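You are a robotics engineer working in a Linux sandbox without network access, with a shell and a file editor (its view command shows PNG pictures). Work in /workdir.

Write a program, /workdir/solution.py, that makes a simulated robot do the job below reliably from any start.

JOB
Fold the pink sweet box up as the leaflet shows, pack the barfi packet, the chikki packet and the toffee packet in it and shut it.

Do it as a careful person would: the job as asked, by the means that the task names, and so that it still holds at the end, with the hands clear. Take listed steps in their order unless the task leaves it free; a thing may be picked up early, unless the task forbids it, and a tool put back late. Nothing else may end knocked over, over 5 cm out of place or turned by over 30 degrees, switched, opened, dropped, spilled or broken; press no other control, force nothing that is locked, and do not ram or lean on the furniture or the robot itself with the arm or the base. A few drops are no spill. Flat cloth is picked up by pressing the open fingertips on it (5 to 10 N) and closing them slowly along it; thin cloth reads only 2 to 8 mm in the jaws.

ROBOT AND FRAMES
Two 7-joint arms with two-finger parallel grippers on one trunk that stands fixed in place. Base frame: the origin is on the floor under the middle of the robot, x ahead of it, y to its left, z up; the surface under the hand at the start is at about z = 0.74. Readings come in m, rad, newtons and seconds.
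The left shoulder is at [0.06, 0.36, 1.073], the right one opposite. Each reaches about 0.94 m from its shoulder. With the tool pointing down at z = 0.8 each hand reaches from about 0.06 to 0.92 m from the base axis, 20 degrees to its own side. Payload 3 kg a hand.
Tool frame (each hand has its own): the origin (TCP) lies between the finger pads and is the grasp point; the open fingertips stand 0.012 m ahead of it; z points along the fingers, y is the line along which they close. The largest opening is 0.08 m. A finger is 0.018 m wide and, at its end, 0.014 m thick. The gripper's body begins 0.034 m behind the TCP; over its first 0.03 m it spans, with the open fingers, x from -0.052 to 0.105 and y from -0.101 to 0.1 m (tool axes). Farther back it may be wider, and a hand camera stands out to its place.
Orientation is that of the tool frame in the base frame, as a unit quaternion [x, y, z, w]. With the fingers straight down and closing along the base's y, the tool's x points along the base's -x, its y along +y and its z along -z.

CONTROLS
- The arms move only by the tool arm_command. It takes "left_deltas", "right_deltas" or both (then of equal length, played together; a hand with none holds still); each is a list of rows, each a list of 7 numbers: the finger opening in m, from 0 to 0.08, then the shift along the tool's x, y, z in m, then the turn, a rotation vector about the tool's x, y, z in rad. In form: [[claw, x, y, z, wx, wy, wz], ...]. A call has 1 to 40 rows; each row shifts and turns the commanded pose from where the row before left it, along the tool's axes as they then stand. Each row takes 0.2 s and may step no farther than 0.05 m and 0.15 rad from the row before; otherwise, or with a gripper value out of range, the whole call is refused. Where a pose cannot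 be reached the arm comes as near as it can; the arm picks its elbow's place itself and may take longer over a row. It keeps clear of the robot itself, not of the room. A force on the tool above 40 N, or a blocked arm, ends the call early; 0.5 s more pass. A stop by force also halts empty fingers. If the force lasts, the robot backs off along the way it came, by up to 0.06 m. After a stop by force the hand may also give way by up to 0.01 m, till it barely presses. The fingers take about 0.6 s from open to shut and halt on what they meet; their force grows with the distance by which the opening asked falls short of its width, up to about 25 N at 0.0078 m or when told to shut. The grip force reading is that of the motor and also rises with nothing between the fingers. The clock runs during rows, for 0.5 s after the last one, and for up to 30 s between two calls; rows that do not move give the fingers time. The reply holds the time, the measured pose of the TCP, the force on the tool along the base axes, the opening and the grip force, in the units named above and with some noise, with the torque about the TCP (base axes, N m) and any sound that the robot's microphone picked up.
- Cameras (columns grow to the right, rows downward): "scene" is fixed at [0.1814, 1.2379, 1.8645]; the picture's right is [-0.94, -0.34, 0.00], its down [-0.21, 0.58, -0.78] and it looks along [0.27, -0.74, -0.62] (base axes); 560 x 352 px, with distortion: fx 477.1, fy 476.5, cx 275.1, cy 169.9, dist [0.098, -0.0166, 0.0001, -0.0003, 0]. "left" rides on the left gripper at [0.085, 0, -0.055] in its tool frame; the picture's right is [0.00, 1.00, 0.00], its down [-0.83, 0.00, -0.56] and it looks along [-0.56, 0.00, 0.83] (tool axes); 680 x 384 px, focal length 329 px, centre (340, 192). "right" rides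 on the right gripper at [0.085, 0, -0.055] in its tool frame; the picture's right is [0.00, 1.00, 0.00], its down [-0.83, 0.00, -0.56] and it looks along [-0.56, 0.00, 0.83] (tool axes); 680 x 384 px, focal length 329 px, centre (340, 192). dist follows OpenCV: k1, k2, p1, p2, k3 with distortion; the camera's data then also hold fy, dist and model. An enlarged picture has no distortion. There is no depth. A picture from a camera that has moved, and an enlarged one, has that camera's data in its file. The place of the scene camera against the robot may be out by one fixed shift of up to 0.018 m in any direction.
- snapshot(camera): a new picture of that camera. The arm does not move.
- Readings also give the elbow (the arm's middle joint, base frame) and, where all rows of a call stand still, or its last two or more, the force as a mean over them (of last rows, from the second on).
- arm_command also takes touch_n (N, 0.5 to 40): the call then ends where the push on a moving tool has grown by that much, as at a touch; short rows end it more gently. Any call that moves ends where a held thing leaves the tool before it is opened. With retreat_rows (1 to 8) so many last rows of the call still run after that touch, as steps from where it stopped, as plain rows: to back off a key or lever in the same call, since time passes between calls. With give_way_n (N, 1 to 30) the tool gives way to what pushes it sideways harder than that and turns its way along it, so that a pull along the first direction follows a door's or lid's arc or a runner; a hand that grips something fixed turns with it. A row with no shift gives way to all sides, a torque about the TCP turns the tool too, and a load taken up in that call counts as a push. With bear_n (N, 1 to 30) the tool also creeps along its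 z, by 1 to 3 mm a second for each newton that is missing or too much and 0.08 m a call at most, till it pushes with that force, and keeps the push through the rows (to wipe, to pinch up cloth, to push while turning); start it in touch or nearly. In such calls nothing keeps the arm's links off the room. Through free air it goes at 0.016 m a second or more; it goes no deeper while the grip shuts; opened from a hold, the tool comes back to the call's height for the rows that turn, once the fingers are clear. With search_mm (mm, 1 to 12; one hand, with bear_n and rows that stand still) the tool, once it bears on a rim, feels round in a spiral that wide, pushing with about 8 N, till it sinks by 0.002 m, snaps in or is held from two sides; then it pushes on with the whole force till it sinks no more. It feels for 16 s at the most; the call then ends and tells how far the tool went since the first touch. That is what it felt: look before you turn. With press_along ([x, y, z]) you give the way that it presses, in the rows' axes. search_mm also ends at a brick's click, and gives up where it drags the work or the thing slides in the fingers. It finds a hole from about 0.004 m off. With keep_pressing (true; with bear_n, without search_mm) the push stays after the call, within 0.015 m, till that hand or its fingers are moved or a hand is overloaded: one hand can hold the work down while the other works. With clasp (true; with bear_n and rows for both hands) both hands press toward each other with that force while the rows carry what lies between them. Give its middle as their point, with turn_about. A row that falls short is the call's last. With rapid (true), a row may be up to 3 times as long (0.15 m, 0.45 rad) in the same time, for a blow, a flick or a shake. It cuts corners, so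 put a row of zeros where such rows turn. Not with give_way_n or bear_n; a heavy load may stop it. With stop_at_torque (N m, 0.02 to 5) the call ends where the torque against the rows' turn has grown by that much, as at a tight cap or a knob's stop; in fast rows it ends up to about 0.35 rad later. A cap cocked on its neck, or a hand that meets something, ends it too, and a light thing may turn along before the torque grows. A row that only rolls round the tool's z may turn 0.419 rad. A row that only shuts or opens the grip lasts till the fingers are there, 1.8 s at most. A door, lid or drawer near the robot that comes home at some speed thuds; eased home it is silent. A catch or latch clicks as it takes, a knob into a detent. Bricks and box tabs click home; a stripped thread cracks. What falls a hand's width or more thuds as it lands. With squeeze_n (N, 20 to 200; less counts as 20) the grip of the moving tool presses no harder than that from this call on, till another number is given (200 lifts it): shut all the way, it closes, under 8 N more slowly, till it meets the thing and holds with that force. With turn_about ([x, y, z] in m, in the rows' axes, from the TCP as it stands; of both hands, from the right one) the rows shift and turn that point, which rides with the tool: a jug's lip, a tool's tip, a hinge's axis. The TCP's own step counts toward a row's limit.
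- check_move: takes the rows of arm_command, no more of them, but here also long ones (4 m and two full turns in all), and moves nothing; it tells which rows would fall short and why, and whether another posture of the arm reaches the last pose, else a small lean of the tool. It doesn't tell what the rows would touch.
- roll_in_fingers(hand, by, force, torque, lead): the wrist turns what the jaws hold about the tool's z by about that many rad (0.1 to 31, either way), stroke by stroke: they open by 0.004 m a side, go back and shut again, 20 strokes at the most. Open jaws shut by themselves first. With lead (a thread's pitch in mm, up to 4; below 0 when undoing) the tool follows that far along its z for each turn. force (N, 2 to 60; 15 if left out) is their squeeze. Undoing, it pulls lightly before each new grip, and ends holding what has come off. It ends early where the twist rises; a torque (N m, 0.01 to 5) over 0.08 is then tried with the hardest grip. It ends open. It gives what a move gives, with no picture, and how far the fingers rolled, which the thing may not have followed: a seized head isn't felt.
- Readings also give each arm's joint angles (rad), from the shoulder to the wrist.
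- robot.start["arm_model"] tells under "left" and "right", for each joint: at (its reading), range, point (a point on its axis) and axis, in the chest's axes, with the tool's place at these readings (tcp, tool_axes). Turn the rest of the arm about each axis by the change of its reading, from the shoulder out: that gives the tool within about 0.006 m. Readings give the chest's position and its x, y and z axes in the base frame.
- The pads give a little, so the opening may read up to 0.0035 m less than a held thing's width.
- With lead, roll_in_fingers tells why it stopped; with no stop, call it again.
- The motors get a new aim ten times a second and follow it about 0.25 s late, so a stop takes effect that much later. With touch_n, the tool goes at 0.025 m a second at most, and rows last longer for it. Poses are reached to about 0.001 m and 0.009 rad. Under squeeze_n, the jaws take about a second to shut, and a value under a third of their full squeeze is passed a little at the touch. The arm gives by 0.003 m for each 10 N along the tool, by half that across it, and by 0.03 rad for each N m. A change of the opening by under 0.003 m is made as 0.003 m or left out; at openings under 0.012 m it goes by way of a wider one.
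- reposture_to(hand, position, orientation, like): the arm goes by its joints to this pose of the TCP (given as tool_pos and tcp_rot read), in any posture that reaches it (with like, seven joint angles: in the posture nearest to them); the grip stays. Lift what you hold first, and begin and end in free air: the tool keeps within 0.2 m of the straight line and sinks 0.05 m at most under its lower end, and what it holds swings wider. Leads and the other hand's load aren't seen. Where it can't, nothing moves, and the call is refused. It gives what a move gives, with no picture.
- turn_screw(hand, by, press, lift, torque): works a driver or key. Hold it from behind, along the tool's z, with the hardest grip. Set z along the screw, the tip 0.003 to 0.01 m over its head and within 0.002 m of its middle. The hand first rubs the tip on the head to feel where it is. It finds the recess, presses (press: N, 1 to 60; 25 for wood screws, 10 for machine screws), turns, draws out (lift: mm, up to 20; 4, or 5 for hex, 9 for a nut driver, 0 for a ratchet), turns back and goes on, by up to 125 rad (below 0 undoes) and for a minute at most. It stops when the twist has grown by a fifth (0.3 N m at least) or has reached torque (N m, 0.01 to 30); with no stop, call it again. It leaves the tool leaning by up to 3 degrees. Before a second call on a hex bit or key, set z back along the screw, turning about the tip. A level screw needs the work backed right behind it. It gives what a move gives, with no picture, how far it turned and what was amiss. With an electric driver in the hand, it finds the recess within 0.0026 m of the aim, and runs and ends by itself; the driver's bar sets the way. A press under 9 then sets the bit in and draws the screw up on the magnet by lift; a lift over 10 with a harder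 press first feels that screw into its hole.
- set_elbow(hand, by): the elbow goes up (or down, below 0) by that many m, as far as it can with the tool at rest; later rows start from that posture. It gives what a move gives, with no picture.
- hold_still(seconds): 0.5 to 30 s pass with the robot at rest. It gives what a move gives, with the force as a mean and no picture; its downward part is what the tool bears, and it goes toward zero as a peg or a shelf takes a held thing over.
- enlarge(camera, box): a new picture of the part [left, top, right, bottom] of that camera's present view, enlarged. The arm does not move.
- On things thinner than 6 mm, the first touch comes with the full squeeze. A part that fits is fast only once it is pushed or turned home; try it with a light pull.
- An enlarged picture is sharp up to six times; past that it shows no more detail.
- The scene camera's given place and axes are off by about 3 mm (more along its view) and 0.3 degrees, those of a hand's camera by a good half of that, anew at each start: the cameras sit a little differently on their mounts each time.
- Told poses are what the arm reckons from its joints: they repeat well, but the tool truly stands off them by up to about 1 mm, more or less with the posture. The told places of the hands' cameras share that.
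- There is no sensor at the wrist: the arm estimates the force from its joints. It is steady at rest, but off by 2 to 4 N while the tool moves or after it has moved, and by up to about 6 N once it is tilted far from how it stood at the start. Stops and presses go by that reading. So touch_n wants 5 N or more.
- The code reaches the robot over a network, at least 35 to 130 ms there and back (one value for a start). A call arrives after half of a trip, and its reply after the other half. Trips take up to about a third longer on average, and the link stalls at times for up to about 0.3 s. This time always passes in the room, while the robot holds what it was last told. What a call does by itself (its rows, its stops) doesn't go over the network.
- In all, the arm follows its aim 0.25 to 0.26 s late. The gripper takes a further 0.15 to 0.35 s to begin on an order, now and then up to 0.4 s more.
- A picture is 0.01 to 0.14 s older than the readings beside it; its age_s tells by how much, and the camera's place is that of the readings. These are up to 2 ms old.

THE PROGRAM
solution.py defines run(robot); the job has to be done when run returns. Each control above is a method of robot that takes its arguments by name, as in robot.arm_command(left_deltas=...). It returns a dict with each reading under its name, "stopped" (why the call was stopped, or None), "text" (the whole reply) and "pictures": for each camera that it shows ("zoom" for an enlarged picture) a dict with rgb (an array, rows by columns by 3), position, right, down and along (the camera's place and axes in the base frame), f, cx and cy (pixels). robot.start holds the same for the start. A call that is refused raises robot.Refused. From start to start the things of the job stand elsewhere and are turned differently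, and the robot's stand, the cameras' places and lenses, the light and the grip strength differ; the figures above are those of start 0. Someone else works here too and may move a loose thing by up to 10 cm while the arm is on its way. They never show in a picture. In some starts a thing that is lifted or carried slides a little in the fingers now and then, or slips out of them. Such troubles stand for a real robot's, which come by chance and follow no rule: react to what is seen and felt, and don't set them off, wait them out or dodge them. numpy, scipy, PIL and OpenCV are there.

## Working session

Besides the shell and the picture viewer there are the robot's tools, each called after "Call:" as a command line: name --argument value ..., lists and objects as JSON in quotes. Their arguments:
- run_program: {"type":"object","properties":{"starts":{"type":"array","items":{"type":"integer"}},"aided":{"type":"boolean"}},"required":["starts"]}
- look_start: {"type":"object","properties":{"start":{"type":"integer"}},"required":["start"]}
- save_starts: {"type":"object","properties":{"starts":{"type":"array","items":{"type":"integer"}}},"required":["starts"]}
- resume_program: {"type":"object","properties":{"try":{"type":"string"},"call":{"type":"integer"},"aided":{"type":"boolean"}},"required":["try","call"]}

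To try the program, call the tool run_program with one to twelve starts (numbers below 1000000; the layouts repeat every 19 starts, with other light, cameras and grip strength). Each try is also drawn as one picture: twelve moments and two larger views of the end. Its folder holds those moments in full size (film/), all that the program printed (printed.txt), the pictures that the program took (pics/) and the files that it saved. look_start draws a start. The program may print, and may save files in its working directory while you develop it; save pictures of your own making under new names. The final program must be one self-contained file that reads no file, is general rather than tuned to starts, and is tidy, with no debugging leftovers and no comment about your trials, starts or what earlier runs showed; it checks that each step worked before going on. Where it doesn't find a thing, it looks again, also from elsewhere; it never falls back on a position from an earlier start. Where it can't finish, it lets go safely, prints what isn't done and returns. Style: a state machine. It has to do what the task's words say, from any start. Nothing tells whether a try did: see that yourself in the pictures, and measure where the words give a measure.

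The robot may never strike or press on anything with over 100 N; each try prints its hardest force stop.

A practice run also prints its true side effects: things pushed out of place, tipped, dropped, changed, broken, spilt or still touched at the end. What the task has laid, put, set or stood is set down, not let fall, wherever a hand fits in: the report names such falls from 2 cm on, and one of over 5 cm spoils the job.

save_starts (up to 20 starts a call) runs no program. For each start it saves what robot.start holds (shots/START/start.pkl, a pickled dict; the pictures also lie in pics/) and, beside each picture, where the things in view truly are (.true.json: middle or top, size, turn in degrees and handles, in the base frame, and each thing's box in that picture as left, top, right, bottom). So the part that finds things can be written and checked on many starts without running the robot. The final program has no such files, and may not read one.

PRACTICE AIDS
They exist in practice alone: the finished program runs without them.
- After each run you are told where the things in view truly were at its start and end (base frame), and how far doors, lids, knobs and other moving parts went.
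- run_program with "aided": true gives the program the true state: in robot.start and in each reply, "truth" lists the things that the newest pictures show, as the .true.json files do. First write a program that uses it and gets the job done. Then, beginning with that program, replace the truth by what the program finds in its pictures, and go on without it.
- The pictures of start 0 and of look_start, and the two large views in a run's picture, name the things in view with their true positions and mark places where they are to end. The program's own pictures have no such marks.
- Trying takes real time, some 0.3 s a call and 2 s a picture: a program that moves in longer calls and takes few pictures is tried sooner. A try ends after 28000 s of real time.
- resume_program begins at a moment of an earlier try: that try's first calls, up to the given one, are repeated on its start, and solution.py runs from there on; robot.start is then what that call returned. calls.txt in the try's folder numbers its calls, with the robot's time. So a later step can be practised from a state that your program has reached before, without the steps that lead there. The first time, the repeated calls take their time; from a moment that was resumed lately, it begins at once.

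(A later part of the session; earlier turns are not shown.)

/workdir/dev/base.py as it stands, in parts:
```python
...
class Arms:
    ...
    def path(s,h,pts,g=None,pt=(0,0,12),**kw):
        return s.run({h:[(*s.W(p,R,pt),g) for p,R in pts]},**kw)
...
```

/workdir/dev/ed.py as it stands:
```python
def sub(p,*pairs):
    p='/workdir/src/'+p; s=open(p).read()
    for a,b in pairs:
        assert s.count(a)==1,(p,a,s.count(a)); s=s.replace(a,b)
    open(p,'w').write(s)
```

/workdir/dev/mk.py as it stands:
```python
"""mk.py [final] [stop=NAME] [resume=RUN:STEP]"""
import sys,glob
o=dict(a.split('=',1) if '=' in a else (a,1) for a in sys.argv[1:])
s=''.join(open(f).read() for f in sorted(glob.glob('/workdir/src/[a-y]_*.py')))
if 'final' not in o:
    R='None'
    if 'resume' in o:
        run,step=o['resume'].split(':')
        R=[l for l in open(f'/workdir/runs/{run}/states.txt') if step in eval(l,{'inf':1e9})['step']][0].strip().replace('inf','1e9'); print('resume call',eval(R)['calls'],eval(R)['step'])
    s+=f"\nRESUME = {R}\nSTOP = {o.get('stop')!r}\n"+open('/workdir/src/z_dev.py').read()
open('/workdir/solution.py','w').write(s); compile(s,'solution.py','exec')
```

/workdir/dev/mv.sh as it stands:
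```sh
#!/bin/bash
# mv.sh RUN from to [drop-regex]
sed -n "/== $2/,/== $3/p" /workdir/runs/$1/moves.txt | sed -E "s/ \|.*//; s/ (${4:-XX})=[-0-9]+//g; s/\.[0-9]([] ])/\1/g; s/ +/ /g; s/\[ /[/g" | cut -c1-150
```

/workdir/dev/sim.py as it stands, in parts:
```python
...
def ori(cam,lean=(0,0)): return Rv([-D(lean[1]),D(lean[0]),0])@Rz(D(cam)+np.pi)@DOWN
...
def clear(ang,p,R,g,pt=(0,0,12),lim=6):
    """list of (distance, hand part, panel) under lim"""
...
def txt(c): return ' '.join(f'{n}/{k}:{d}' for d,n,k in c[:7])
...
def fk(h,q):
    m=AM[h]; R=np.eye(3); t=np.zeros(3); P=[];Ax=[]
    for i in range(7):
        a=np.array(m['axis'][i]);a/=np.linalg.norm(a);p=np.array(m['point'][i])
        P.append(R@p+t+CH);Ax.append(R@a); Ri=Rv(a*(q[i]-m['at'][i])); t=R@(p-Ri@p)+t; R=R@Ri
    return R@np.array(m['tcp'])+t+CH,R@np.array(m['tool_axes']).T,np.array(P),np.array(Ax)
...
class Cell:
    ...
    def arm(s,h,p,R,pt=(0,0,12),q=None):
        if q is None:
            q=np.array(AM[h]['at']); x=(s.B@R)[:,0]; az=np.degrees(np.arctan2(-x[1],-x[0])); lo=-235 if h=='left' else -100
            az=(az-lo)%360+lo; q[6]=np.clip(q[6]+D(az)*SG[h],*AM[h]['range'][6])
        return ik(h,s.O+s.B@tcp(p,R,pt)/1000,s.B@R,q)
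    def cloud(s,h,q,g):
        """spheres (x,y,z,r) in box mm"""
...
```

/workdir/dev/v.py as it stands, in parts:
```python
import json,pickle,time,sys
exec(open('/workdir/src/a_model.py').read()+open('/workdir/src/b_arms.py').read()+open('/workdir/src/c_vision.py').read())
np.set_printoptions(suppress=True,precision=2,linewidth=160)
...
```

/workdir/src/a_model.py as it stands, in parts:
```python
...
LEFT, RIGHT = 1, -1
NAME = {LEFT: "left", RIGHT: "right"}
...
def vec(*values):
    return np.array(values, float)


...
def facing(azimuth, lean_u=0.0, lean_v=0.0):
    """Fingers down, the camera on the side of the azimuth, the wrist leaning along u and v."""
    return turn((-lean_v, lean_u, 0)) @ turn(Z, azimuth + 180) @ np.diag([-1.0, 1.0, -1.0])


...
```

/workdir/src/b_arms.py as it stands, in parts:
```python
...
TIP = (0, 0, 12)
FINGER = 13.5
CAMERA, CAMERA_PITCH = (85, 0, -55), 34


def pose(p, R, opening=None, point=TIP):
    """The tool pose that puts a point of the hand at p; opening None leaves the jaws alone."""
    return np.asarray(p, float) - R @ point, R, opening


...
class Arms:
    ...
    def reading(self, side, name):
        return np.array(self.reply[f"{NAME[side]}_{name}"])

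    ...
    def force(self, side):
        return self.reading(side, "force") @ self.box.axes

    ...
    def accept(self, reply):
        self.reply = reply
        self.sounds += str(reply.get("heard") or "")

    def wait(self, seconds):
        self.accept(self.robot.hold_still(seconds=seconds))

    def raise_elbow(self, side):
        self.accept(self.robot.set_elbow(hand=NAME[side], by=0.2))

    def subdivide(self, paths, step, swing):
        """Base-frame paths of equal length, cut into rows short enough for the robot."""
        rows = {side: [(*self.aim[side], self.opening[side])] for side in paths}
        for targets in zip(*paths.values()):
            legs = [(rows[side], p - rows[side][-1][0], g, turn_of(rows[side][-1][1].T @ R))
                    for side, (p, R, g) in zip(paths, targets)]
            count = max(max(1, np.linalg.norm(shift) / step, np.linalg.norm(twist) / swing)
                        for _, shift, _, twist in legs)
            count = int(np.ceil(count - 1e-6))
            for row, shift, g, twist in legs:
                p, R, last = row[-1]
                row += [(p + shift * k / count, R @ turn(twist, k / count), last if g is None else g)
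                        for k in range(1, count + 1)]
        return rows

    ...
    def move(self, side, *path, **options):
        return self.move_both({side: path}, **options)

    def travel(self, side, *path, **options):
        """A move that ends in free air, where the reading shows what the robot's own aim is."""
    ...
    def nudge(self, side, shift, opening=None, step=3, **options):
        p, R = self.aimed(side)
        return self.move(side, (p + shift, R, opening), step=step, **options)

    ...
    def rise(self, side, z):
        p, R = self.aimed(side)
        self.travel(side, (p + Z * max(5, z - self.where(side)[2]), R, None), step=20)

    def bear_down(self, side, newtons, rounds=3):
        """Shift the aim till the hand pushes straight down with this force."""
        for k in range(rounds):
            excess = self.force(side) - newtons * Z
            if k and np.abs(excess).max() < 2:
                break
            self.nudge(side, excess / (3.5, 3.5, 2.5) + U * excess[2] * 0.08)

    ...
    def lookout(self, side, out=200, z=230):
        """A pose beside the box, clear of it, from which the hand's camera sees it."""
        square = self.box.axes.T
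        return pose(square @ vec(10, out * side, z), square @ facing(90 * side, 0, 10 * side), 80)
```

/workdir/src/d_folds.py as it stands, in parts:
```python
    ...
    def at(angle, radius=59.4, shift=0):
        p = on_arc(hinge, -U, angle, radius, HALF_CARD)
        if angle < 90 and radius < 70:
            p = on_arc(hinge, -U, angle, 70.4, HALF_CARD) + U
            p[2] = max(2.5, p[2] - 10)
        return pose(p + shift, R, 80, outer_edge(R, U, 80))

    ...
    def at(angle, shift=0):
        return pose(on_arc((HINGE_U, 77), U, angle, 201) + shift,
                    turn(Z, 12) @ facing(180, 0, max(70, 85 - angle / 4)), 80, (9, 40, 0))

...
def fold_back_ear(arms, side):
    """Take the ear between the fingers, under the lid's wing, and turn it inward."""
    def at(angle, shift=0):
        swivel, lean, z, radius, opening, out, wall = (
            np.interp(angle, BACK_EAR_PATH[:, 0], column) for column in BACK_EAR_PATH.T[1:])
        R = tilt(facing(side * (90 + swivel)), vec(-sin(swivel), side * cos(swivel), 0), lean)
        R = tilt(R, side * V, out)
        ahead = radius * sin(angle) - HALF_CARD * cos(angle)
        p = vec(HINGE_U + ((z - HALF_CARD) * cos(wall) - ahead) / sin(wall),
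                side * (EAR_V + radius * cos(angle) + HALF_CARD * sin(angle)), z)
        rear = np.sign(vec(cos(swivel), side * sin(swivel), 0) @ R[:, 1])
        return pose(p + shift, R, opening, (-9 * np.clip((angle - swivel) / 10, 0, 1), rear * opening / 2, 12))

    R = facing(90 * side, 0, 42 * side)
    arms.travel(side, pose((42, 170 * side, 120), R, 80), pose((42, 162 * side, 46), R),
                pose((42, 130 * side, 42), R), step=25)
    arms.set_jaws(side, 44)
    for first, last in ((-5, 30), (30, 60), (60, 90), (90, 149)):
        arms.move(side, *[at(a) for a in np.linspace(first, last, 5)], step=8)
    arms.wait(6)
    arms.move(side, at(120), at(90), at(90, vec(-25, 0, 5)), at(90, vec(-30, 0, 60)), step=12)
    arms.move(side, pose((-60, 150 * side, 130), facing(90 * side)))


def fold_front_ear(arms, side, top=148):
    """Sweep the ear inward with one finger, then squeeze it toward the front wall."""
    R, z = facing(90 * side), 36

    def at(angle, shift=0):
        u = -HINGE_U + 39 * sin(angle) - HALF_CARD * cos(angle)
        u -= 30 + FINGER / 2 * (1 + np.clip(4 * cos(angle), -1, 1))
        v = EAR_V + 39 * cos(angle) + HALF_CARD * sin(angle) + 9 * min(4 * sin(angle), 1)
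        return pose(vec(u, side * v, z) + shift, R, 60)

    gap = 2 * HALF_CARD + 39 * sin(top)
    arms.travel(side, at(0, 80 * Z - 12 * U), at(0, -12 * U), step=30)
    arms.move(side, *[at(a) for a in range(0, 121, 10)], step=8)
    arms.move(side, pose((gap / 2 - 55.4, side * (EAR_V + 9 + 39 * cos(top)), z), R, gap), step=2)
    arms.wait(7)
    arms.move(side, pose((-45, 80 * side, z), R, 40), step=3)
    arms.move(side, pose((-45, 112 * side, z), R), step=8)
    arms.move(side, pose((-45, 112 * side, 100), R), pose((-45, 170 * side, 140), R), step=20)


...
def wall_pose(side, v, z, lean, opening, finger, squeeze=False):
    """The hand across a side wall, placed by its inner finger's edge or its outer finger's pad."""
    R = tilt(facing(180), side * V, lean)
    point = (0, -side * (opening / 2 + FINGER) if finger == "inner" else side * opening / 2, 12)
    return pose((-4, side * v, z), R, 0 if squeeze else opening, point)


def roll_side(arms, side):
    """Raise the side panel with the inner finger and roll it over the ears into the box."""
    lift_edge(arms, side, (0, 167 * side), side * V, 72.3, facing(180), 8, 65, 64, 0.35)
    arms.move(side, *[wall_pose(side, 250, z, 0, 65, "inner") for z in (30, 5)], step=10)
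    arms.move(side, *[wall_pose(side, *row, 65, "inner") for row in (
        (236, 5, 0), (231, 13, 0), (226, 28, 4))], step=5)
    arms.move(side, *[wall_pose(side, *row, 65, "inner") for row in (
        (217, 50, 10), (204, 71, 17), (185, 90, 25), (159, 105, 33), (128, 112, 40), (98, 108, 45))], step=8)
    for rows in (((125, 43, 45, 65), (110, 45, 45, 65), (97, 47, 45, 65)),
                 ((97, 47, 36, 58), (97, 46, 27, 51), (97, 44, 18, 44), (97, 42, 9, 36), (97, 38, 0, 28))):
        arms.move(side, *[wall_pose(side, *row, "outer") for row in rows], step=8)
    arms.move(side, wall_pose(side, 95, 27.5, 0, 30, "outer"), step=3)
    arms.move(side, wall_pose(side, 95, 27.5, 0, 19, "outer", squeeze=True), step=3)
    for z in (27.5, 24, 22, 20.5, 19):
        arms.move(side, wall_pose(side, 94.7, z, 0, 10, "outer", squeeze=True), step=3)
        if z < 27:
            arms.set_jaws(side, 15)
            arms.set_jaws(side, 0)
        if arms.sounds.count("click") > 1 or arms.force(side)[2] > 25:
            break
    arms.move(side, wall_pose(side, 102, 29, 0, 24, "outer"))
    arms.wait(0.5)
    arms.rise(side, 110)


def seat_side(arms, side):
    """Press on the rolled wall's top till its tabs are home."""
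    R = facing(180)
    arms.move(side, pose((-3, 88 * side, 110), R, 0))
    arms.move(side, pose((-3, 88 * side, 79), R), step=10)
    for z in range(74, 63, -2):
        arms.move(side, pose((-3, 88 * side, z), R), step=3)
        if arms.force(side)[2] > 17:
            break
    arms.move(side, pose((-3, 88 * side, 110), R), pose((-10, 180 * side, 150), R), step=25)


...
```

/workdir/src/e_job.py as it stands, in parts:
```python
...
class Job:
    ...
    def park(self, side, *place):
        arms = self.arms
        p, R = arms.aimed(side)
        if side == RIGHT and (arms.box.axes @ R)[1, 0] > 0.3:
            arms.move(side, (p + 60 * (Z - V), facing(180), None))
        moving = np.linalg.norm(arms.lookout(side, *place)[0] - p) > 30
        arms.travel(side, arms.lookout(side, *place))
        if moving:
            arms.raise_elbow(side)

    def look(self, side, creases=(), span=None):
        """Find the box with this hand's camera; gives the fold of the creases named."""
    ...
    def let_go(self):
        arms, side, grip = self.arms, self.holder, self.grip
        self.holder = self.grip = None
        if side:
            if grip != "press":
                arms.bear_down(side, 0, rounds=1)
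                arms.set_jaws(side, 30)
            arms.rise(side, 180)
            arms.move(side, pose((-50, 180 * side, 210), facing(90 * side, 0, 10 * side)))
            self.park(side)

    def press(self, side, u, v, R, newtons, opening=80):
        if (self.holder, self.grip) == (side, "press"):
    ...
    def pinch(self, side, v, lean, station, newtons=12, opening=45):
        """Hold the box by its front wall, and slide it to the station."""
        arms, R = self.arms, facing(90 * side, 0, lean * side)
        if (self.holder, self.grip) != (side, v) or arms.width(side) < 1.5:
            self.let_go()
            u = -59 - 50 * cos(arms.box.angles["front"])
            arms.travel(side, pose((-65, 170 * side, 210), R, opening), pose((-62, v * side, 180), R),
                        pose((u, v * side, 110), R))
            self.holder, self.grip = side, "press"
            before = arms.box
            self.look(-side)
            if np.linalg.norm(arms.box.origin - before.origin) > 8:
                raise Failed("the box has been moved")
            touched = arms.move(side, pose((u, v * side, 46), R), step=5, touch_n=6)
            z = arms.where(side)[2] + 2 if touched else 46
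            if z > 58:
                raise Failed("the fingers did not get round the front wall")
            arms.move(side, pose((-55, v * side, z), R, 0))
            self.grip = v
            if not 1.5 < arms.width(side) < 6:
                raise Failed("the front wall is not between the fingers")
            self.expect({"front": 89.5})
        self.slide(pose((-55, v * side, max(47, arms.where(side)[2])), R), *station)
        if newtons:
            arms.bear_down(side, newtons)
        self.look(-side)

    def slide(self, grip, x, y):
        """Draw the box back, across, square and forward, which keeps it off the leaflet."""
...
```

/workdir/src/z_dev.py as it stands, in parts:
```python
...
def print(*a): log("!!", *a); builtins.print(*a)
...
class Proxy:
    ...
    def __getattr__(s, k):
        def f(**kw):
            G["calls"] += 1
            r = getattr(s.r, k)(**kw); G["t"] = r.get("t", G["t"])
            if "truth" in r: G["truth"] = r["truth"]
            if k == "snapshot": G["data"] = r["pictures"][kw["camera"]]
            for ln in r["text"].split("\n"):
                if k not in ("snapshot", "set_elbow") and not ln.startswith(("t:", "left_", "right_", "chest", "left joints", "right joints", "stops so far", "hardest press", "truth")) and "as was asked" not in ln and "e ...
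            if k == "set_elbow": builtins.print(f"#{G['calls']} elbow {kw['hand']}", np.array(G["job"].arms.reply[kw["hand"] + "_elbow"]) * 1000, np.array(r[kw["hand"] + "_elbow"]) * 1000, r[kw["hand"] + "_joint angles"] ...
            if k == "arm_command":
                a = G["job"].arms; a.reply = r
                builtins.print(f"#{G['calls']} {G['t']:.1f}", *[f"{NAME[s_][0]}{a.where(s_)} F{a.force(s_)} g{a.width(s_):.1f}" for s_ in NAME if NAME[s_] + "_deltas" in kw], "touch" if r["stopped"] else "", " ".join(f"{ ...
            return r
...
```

```bash
cd /workdir && for s in 4 1 13; do echo $s; sed -n '/== fold the right back ear/,/== fold the right front/p' runs/039_start$s/moves.txt | grep -v elbow | tail -6 | sed -E 's/ F\[[^]]*\]//; s/ ([FBLT]|[lr][fb]e)=[-0-9]+//g; s/true\[[^|]*//; s/\.[0-9]?([] ])/\1/g; s/ +/ /g' | cut -c1-190; done; grep elbow runs/039_start4/moves.txt | head -14 | cut -c1-130;  dev/mv.sh 039_start1 "roll the left" XXX 'F|L|T|r[fb]e|l[fb]e|B' | sed -n '7,12p'
```

```text
4
#134 236 r[ 19 -82 41] g21 | le[ 245 291 1333 ] [ 31 24 -28 137 59 34 -137] re[ 196 -71 1143] [ 75 66 -42 74 50 48 24]
#135 239 r[ 32 -46 41 ] g21 | le[ 245 291 1333 ] [ 31 24 -28 137 59 34 -137] re[ 279 -127 1140 ] [47 64 -3 63 12 44 39]
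#137 249 r[-10 -82 96 ] g21 | le[ 245 291 1333 ] [ 31 24 -28 137 59 34 -138] re[ 236 -134 1232 ] [ 55 47 -10 86 8 39 44]
#138 250 r[-10 -82 95] g21 | le[ 245 291 1333 ] [ 31 24 -28 137 59 34 -138] re[ 236 -134 1232 ] [ 55 47 -10 86 8 39 44]
#139 251 r[-11 -82 96 ] g80 | le[ 245 291 1333 ] [ 31 24 -28 137 58 34 -137] re[ 236 -134 1232 ] [ 55 46 -10 86 8 39 44]
== fold the right front ear
1
#155 267 r[ 19 -82 40] g21 | le[ 248 371 1340 ] [ -8 21 10 140 37 23 -124] re[ 225 -95 1168] [ 65 60 -27 76 31 41 31]
#156 270 r[ 34 -45 41] g21 | le[ 248 371 1340 ] [ -8 21 10 140 37 23 -124] re[ 286 -136 1141 ] [44 63 1 63 8 43 40]
#158 280 r[-10 -82 101] g21 | le[ 248 371 1340 ] [ -8 21 10 140 37 23 -124] re[ 243 -145 1236] [51 45 -5 86 3 39 47]
#159 283 r[ -59 -150 131 ] g21 | le[ 248 371 1340 ] [ -8 21 10 140 37 23 -124] re[ 251 -212 1292 ] [ 33 34 14 100 -11 47 -37]
#160 285 r[ 10 -199 231] g80 | le[ 248 371 1340 ] [ -8 21 10 140 37 23 -124] re[ 245 -262 1323] [ 20 26 19 99 -1 50 -53]
== fold the right front ear
13
#134 236 r[ 19 -81 42 ] g20 | le[ 247 351 1340] [ 3 20 -1 139 44 27 -128] re[ 264 -130 1183] [50 56 -7 77 6 38 43]
#135 239 r[ 34 -44 41] g20 | le[ 247 351 1340] [ 3 20 -1 139 44 27 -128] re[ 285 -133 1141 ] [45 63 -1 63 10 43 39]
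#137 248 r[-10 -81 102 ] g20 | le[ 247 351 1340] [ 3 20 -1 139 44 27 -128] re[ 243 -145 1237] [51 45 -6 87 4 39 46]
#138 249 r[-15 -88 105] g20 | le[ 247 351 1340] [ 3 20 -1 139 44 27 -128] re[ 245 -153 1245] [49 44 -3 89 2 39 36]
#139 251 r[-15 -88 105] g80 | le[ 247 351 1340] [ 3 20 -1 139 44 27 -128] re[ 245 -153 1245] [49 43 -3 89 2 38 36]
== fold the right front ear
#5 elbow right [  12.  -393.9 1394. ] [  12.  -393.9 1394. ] [0.377, -0.428, -0.166, 2.686, 0.133, 0.843, -1.431]
#9 elbow left [  31.   414.9 1394.1] [  31.   414.9 1394.1] [0.545, -0.401, -0.4, 2.73, 0.03, 0.757, -1.422]
#12 elbow left [  -6.1  437.  1384. ] [  -2.1  411.1 1389.9] [0.241, -0.457, -0.429, 2.665, -0.014, 0.925, -1.71]
#16 elbow right [  67. -346. 1399.] [  67. -346. 1399.] [0.394, -0.218, 0.127, 2.588, 0.276, 0.703, -1.251]
#19 elbow left [  27.   396.9 1395.9] [  27.   396.9 1395.9] [0.403, -0.386, -0.255, 2.728, 0.115, 0.764, -1.489]
#34 elbow right [  64.9 -347.  1399.1] [  63.9 -347.1 1399. ] [0.393, -0.227, 0.124, 2.595, 0.278, 0.705, -1.26]
#51 elbow right [  59.9 -337.8 1398.9] [  61.  -338.  1399.1] [0.26, -0.227, 0.257, 2.587, 0.321, 0.719, -1.293]
#56 elbow left [  27.2  405.  1395.1] [  27.2  405.  1395.1] [0.466, -0.396, -0.309, 2.73, 0.079, 0.763, -1.445]
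#87 elbow left [  19.1  409.  1393.1] [  19.1  409.  1393.1] [0.3, -0.4, -0.431, 2.709, 0.014, 0.815, -1.681]
#94 elbow right [ 115.8 -318.  1392.1] [ 115.8 -318.  1392.1] [1.011, -0.042, -0.312, 2.395, 0.195, 0.688, -1.018]
#109 elbow left [  21.2  387.  1396.1] [  21.2  387.  1396.1] [0.143, -0.377, -0.26, 2.709, 0.106, 0.819, -1.744]
#114 elbow right [ 115.9 -320.  1391.9] [ 115.9 -320.  1391.9] [1.08, -0.047, -0.38, 2.403, 0.183, 0.679, -1.005]
#140 elbow right [ 236.  -134.9 1232. ] [ 236.  -134.9 1232. ] [0.953, 0.81, -0.166, 1.501, 0.131, 0.677, 0.761]
#143 elbow right [ 236.  -134.9 1232. ] [ 236.  -134.9 1232. ] [0.953, 0.81, -0.166, 1.501, 0.131, 0.677, 0.761]
#246 419 l[0 291. 15] F[-1 0. -1] g65 true[-0 -1] -0.2
#247 421 l[0 292. 6] F[-1 1 0] g64 true[-0 -1] -0.2
#248 421 l[0 292 7] F[-1 1. -1] g65 true[-0 -1] -0.2
#249 423 l[0 282 7] F[-0 6 -2] g64 true[-0 -2] -0.3
#250 427 l[-0 237 90. ] F[-0 0 0] g64 li=39 lt=24 true[-1 -2] -0.3
#251 429 l[0 272 72] F[-1. -1 -1] g65 li=14 lt=6 true[-1 -2] -0.1
```

```bash
cd /workdir && cat > dev/q8.py <<'E'
import sys; sys.path.insert(0,'dev')
from sim import *
C=Cell(0.585,0.265,0)
ql=np.radians([31,24,-28,137,59,34,-137]); qr=np.radians([55,47,-10,86,8,39,44])
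L=((-55,62,45),ori(90,(0,18)),3)
base={'F':90,'B':70,'rbe':87}
def who(L,R):
    Cl=[]
    for h,a,q0 in (('left',L,ql),('right',R,qr)):
        q,e,mg=C.arm(h,a[0],a[1],(0,0,12),q0); Cl.append(C.cloud(h,q,a[2]))
    d=np.linalg.norm(Cl[0][:,None,:3]-Cl[1][None,:,:3],axis=2)-Cl[0][:,None,3]-Cl[1][None,:,3]
    i,j=np.unravel_index(d.argmin(),d.shape); return round(d.min()),Cl[0][i,:3].round(),Cl[1][j,:3].round()
for p,az,lean in (((32,-46,41),180,(-3,-12)),((19,-82,41),180,(-8,-6)),((-5,-82,46),180,(-8,-6)),((-10,-82,101),180,(-8,-6)),((-10,-82,80),180,(-8,-6)),((0,-82,80),180,(-8,-12)),((0,-82,80),180,(-4,-15)),((0,-140,85),180,(-4,-15)),((-10,-170,110),180,(0,-10)),((-10,-180,130),225,(0,-10)),((-10,-180,140),270,(0,-10))):
    R=(p,ori(az,lean),20); print(p,az,lean,who(L,R),txt(clear(base,*R,lim=10)))
print('front ear')
for p in ((-110,-129,36),(-70,-125,36),(-46,-91,36),(-45,-70,36)):
  for lean in (0,-6,-10):
    R=(p,ori(-90,(0,lean)),40); print(p,lean,who(L,R))
E
python3 dev/q8.py
```

```text
(32, -46, 41) 180 (-3, -12) (6, array([  6.,  51., 114.]), array([  6.,  43., 114.])) shank2-/rbe:1.6 box/L:3.8 body/rbe:5.3 box/rw:5.9 cam/F:9.7
(19, -82, 41) 180 (-8, -6) (18, array([-35.,  29., 111.]), array([-22.,  13., 108.])) tip-/rbe:-1.9 shank-/rbe:1.9 shank2-/rbe:3.2 cam/F:9.5
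(-5, -82, 46) 180 (-8, -6) (13, array([-35.,  29., 111.]), array([-36.,  14., 107.])) 
(-10, -82, 101) 180 (-8, -6) (25, array([-35.,  41., 149.]), array([-40.,  15., 154.])) 
(-10, -82, 80) 180 (-8, -6) (19, array([-35.,  33., 123.]), array([-40.,  15., 133.])) 
(0, -82, 80) 180 (-8, -12) (27, array([-35.,  37., 136.]), array([-31.,   9., 143.])) 
(0, -82, 80) 180 (-4, -15) (34, array([-35.,  37., 136.]), array([-27.,   5., 149.])) 
(0, -140, 85) 180 (-4, -15) (87, array([-91.,  40., 282.]), array([-40., -70., 215.])) 
(-10, -170, 110) 180 (0, -10) (94, array([-91.,  40., 282.]), array([-42., -89., 236.])) 
(-10, -180, 130) 225 (0, -10) (101, array([-91.,  40., 282.]), array([ -59., -106.,  255.])) 
(-10, -180, 140) 270 (0, -10) (148, array([-91.,  40., 282.]), array([ -30., -145.,  240.])) 
front ear
(-110, -129, 36) 0 (70, array([-91.,  40., 282.]), array([-110., -129.,  255.]))
(-110, -129, 36) -6 (93, array([-91.,  40., 282.]), array([-110., -152.,  254.]))
(-110, -129, 36) -10 (108, array([-91.,  40., 282.]), array([-110., -167.,  252.]))
(-70, -125, 36) 0 (66, array([-91.,  40., 282.]), array([ -70., -125.,  255.]))
(-70, -125, 36) -6 (89, array([-91.,  40., 282.]), array([ -70., -148.,  254.]))
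(-70, -125, 36) -10 (104, array([-91.,  40., 282.]), array([ -70., -163.,  252.]))
(-46, -91, 36) 0 (39, array([-91.,  40., 282.]), array([-46., -91., 255.]))
(-46, -91, 36) -6 (61, array([-91.,  40., 282.]), array([ -46., -114.,  254.]))
(-46, -91, 36) -10 (75, array([-91.,  40., 282.]), array([ -46., -129.,  252.]))
(-45, -70, 36) 0 (20, array([-91.,  40., 282.]), array([-45., -70., 255.]))
(-45, -70, 36) -6 (41, array([-91.,  40., 282.]), array([-45., -93., 254.]))
(-45, -70, 36) -10 (56, array([-91.,  40., 282.]), array([ -45., -108.,  252.]))
```

```bash
cd /workdir && cat > dev/sw.py <<'E'
import sys,re; sys.path.insert(0,'/workdir/dev')
from sim import *
def swivel(h,q):
    x,R,P,Ax=fk(h,q); a=P[4]-P[1]; a/=np.linalg.norm(a); e=P[3]-P[1]; e-=a*(e@a); up=np.array([0,0,1.])-a*a[2]; up/=np.linalg.norm(up)
    return np.degrees(np.arctan2(e@np.cross(up,a),e@up))*(1 if h=='left' else -1)
def rows(run):
    step=''
    for l in open(f'/workdir/runs/{run}/moves.txt'):
        if l.startswith('=='): step=l[3:].strip(); continue
        if '|' not in l: continue
        v=[np.array(x.split(),float) for x in re.findall(r'\[([^]]*)\]',l.split('|')[1])]
        yield step,int(l.split()[0][1:]),np.radians(v[1]),np.radians(v[3]),l
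if __name__=='__main__':
    T={}
    for run in sys.argv[1:]:
        for step,c,ql,qr,l in rows(run): T.setdefault(step,{}).setdefault(run,[]).append((swivel('left',ql),swivel('right',qr)))
    for step,d in T.items(): print(f'{step[:26]:26}',*[f'| {np.min(v,0)[0]:4.0f}{np.max(v,0)[0]:4.0f} {np.min(v,0)[1]:4.0f}{np.max(v,0)[1]:4.0f}' for v in d.values()])
E
python3 dev/sw.py 039_start{1,9,4,13}
```

```text
find the blank             |   -1   0   -0  -0 |   -1   1   -0  -0 |   -0  -0   -2  -2 |   -1   1   -1  -1
calibrate the cameras      |   -1   3   -0   7 |   -1   4   -1   8 |   -1  17   -2   5 |   -2  13   -1   6
lift the front wall        |   -0   1    1   7 |    3   6    2  12 |    2   6   -2   7 |    1  10   -1  42
fold the front wall        |   -1   3    7   9 |    0   6    2  13 |   -1   3   -4   7 |    4  10  -19  25
raise the back wall        |   -2  14   -4  32 |  -30  32    2  17 |  -13  11   -4   9 |  -11   7  -34  10
fold the back wall         |   -6  12   -1  10 |  -16  19   -2   3 |   -4  10   -7   1 |   -4   7  -34  19
fold the right back ear    |   -6   4  -23  33 |  -11   5  -28  13 |  -11   6  -38   2 |   -3   2  -12  48
fold the right front ear   |    4   4    7  10 |    5   5    7  10 |  -11   1   -7  -6 |   -0  -0  -44  -2
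fold the left back ear     |  -10   7    8  14 |   -9  11    7  14 |  -15   2   -7  -3
fold the left front ear    |   -7  -2   13  14 |   -6  -2   13  13 |   -7   6   -3  -2
straighten the back wall   |  -10  -2   13  14 |   -9  -2   13  13 |    2   8   -2  -2
roll the left wall         |  -32   4    6  14 |  -31   8    5  14 |   -5  23   -5  -2
```

```bash
cd /workdir && cat > dev/q9.py <<'E'
import sys; sys.path.insert(0,'/workdir/dev')
from sw import *
np.set_printoptions(suppress=True,precision=2,linewidth=200)
def near(h,p,R,like):
    m=AM[h]; lo,hi=np.array(m['range']).T; q=like.copy()
    for it in range(300):
        x,Rx,P,Ax=fk(h,q); e=np.r_[p-x,0.3*Rot.from_matrix(R@Rx.T).as_rotvec()]
        J=np.r_[np.cross(Ax,x-P).T,0.3*Ax.T]; Ji=J.T@np.linalg.inv(J@J.T+1e-5*np.eye(6))
        dq=Ji@e+(np.eye(7)-Ji@J)@(0.2*(like-q))*(it<280); q=np.clip(q+dq*min(1,0.15/(np.abs(dq).max()+1e-9)),lo,hi)
    return q
def look(s,x,y): return np.array([x+10,y+200*s,970+12])/1000,ori(90*s,(0,10*s))
for h,s,like in (('left',1,[-0.6,0.3,0.45,2.1,0,0.85,-1.6]),('left',1,[-0.9,0.3,0.7,2.1,0,0.85,-1.6]),('right',-1,[0.0,0.4,0.7,1.9,0,0.85,-0.9]),('right',-1,[0.2,0.4,0.6,1.9,0,0.85,-0.9]),('right',-1,[0.6,0.3,-0.6,2.1,0,0.85,1.6])):
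    print(h,like)
    for x,y in ((585,265),(585,180),(500,165),(560,165),(430,180),(450,50)):
        q=near(h,*look(s,x,y),np.array(like,float)); print('  ',x,y,round(swivel(h,q)),q,fk(h,q)[2][3])
for run in ('039_start1',):
    for step,c,ql,qr,l in rows(run):
        if 'r[  10' in l or 'r[   9' in l: last=(step,qr,swivel('right',qr))
    print(last)
print(AM['right']['range'],AM['right']['at'])
E
python3 dev/q9.py
```

```text
left [-0.6, 0.3, 0.45, 2.1, 0, 0.85, -1.6]
   585 265 3 [-0.68  0.13  0.45  2.16  0.14  0.91 -1.89] [0.17 0.4  1.38]
   585 180 3 [-0.59  0.09  0.51  2.21  0.17  0.87 -1.76] [0.17 0.38 1.38]
   500 165 -4 [-0.48 -0.17  0.42  2.49  0.33  0.84 -1.86] [0.09 0.34 1.4 ]
   560 165 0 [-0.56  0.01  0.5   2.3   0.22  0.85 -1.78] [0.15 0.37 1.39]
   430 180 -7 [-0.4  -0.38  0.29  2.7   0.37  0.87 -1.95] [0.03 0.32 1.4 ]
   450 50 -9 [-0.26 -0.32  0.49  2.63  0.45  0.81 -1.68] [0.04 0.31 1.4 ]
left [-0.9, 0.3, 0.7, 2.1, 0, 0.85, -1.6]
   585 265 6 [-0.96  0.16  0.73  2.16  0.08  0.91 -1.85] [0.17 0.42 1.38]
   585 180 5 [-0.87  0.12  0.8   2.21  0.12  0.86 -1.72] [0.17 0.39 1.38]
   500 165 -7 [-0.71 -0.19  0.65  2.49  0.39  0.86 -1.91] [0.1  0.32 1.4 ]
   560 165 1 [-0.83  0.01  0.78  2.3   0.22  0.85 -1.77] [0.15 0.37 1.39]
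   430 180 -12 [-0.59 -0.41  0.49  2.69  0.47  0.9  -2.02] [0.03 0.3  1.39]
   450 50 -13 [-0.45 -0.36  0.68  2.62  0.54  0.84 -1.74] [0.04 0.29 1.39]
right [0.0, 0.4, 0.7, 1.9, 0, 0.85, -0.9]
   585 265 16 [ 0.13  0.52  0.6   1.72 -0.18  0.88 -0.81] [ 0.27 -0.29  1.31]
   585 180 13 [-0.05  0.37  0.63  1.93 -0.09  0.82 -0.97] [ 0.24 -0.32  1.34]
   500 165 4 [-0.08  0.12  0.69  2.23  0.11  0.72 -1.05] [ 0.16 -0.32  1.38]
   560 165 10 [-0.09  0.28  0.66  2.04 -0.03  0.78 -1.01] [ 0.21 -0.32  1.36]
   430 180 -2 [ 0.03 -0.05  0.68  2.39  0.26  0.69 -1.06] [ 0.11 -0.31  1.39]
   450 50 -5 [ 0.01 -0.21  0.44  2.55  0.37  0.74 -1.39] [ 0.07 -0.32  1.4 ]
right [0.2, 0.4, 0.6, 1.9, 0, 0.85, -0.9]
   585 265 13 [ 0.21  0.49  0.49  1.72 -0.11  0.88 -0.86] [ 0.26 -0.28  1.32]
   585 180 10 [ 0.06  0.35  0.51  1.93 -0.02  0.82 -1.02] [ 0.23 -0.31  1.35]
   500 165 3 [ 0.07  0.1   0.53  2.23  0.14  0.73 -1.07] [ 0.16 -0.31  1.38]
   560 165 7 [ 0.04  0.26  0.52  2.04  0.03  0.78 -1.05] [ 0.21 -0.31  1.36]
   430 180 -1 [ 0.17 -0.04  0.54  2.39  0.25  0.69 -1.05] [ 0.11 -0.31  1.39]
   450 50 -4 [ 0.13 -0.2   0.32  2.55  0.33  0.73 -1.37] [ 0.07 -0.33  1.4 ]
right [0.6, 0.3, -0.6, 2.1, 0, 0.85, 1.6]
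   585 265 -72 [ 1.64  1.21 -1.52  1.63  1.39  1.5   2.08] [ 0.12 -0.06  1.18]
   585 180 -74 [ 1.66  1.22 -1.6   1.82  1.4   1.54  2.08] [ 0.12 -0.06  1.18]
   500 165 -1 [ 0.76  0.09 -0.16  2.23  0.24  0.74 -1.14] [ 0.15 -0.29  1.38]
   560 165 -75 [ 1.74  1.25 -1.65  1.94  1.41  1.56  2.08] [ 0.09 -0.05  1.18]
   430 180 1 [ 1.02 -0.04 -0.31  2.4   0.19  0.68 -1.01] [ 0.12 -0.32  1.39]
   450 50 -80 [-1.12 -1.34  1.3   2.44  1.38  1.64  2.08] [ 0.   -0.05  1.17]
('roll the left wall', array([ 0.17,  0.31,  0.4 ,  1.95,  0.03,  0.82, -1.06]), np.float64(7.0614077065022585))
[[-2.86234, 2.86234], [-1.72788, 1.72788], [-2.86234, 2.86234], [0.10472, 3.03687], [-2.86234, 2.86234], [-0.57596, 3.12414], [-3.64774, 2.07694]] [0.13579, -0.36163, 0.1131, 2.4932, 0.04695, 1.00915, 0.21607]
```

```bash
cd /workdir && python3 - <<'E'
exec(open('dev/ed.py').read())
s=open('src/d_folds.py').read()
a=s.index('    arms.move(side, wall_pose(side, 95, 27.5, 0, 30, "outer"), step=3)'); b=s.index('def seat_side')
s=s[:a]+'''    arms.move(side, wall_pose(side, 95, 33, 0, 20, "outer"), step=3)
    arms.move(side, wall_pose(side, 95, 32, 0, 11, "outer"), step=3)
    z = 32
    for newtons in (14, 21, 28):
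        while arms.force(side)[2] < newtons and z > 14:
            z -= 2
            arms.move(side, wall_pose(side, 95, z, 0, 11, "outer"))
        if arms.sounds.count("click") > 1:
            break
        arms.move(side, wall_pose(side, 95.2, z - 0.5, 0, 11, "outer", squeeze=True))
        arms.move(side, wall_pose(side, 95, z, 0, 11, "outer"))
    arms.move(side, wall_pose(side, 102, 30, 0, 24, "outer"))
    arms.wait(0.5)
    arms.rise(side, 110)


'''+s[b:]
open('src/d_folds.py','w').write(s)
sub('b_arms.py',
('''    def subdivide(''','''    def settle(self, side):
        """Bring the arm to its working posture, the elbow a little outward; the hand stays."""
        if np.abs(self.reading(side, "joint angles") - POSTURE[side])[[0, 2]].max() > 0.35:
            p, R = self.aim[side]
            self.accept(self.robot.reposture_to(
                hand=NAME[side], position=(p / 1000).tolist(), like=POSTURE[side],
                orientation=Rotation.from_matrix(R).as_quat().tolist()))

    def subdivide('''),
("FINGER = 13.5\n","FINGER = 13.5\nPOSTURE = {LEFT: [-0.6, 0.3, 0.45, 2.1, 0, 0.85, -1.6], RIGHT: [0.1, 0.4, 0.6, 1.9, 0, 0.85, -0.9]}\n"))
sub('e_job.py',
('''        moving = np.linalg.norm(arms.lookout(side, *place)[0] - p) > 30
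        arms.travel(side, arms.lookout(side, *place))
        if moving:
            arms.raise_elbow(side)
''','''        arms.travel(side, arms.lookout(side, *place))
        if "meet the other arm" in arms.reply["text"]:
            arms.nudge(side, 70 * side * V + 20 * Z, step=15)
            arms.travel(side, arms.lookout(side, *place))
'''),
('''            u = -59 -''','''            self.park(side)
            arms.settle(side)
            u = -59 -'''),
('''            arms.bear_down(side, newtons)
        self.look(-side)
''','''            arms.bear_down(side, newtons)
        self.look(-side)
        arms.settle(-side)
'''))
sub('d_folds.py',
('''    arms.move(side, at(120), at(90), at(90, vec(-25, 0, 5)), at(90, vec(-30, 0, 60)), step=12)
    arms.move(side, pose((-60, 150 * side, 130), facing(90 * side)))
''','''    R = facing(180, -6, 14 * side)
    arms.move(side, at(120), at(90), at(90, vec(-20, 0, 5)), pose((0, 82 * side, 82), R),
              pose((-5, 175 * side, 100), R), step=12)
    arms.move(side, pose((-30, 190 * side, 140), facing(90 * side, 0, 10 * side)))
'''),
("R, z = facing(90 * side), 36","R, z = facing(90 * side, 0, 6 * side), 36"))
sub('z_dev.py',('''if k == "set_elbow": builtins''','''if k in ("set_elbow", "reposture_to"): builtins'''))
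E
python3 dev/mk.py "stop=roll the right wall" "resume=039_start1:roll the left"
```

```text
resume call 238 roll the left wall
```

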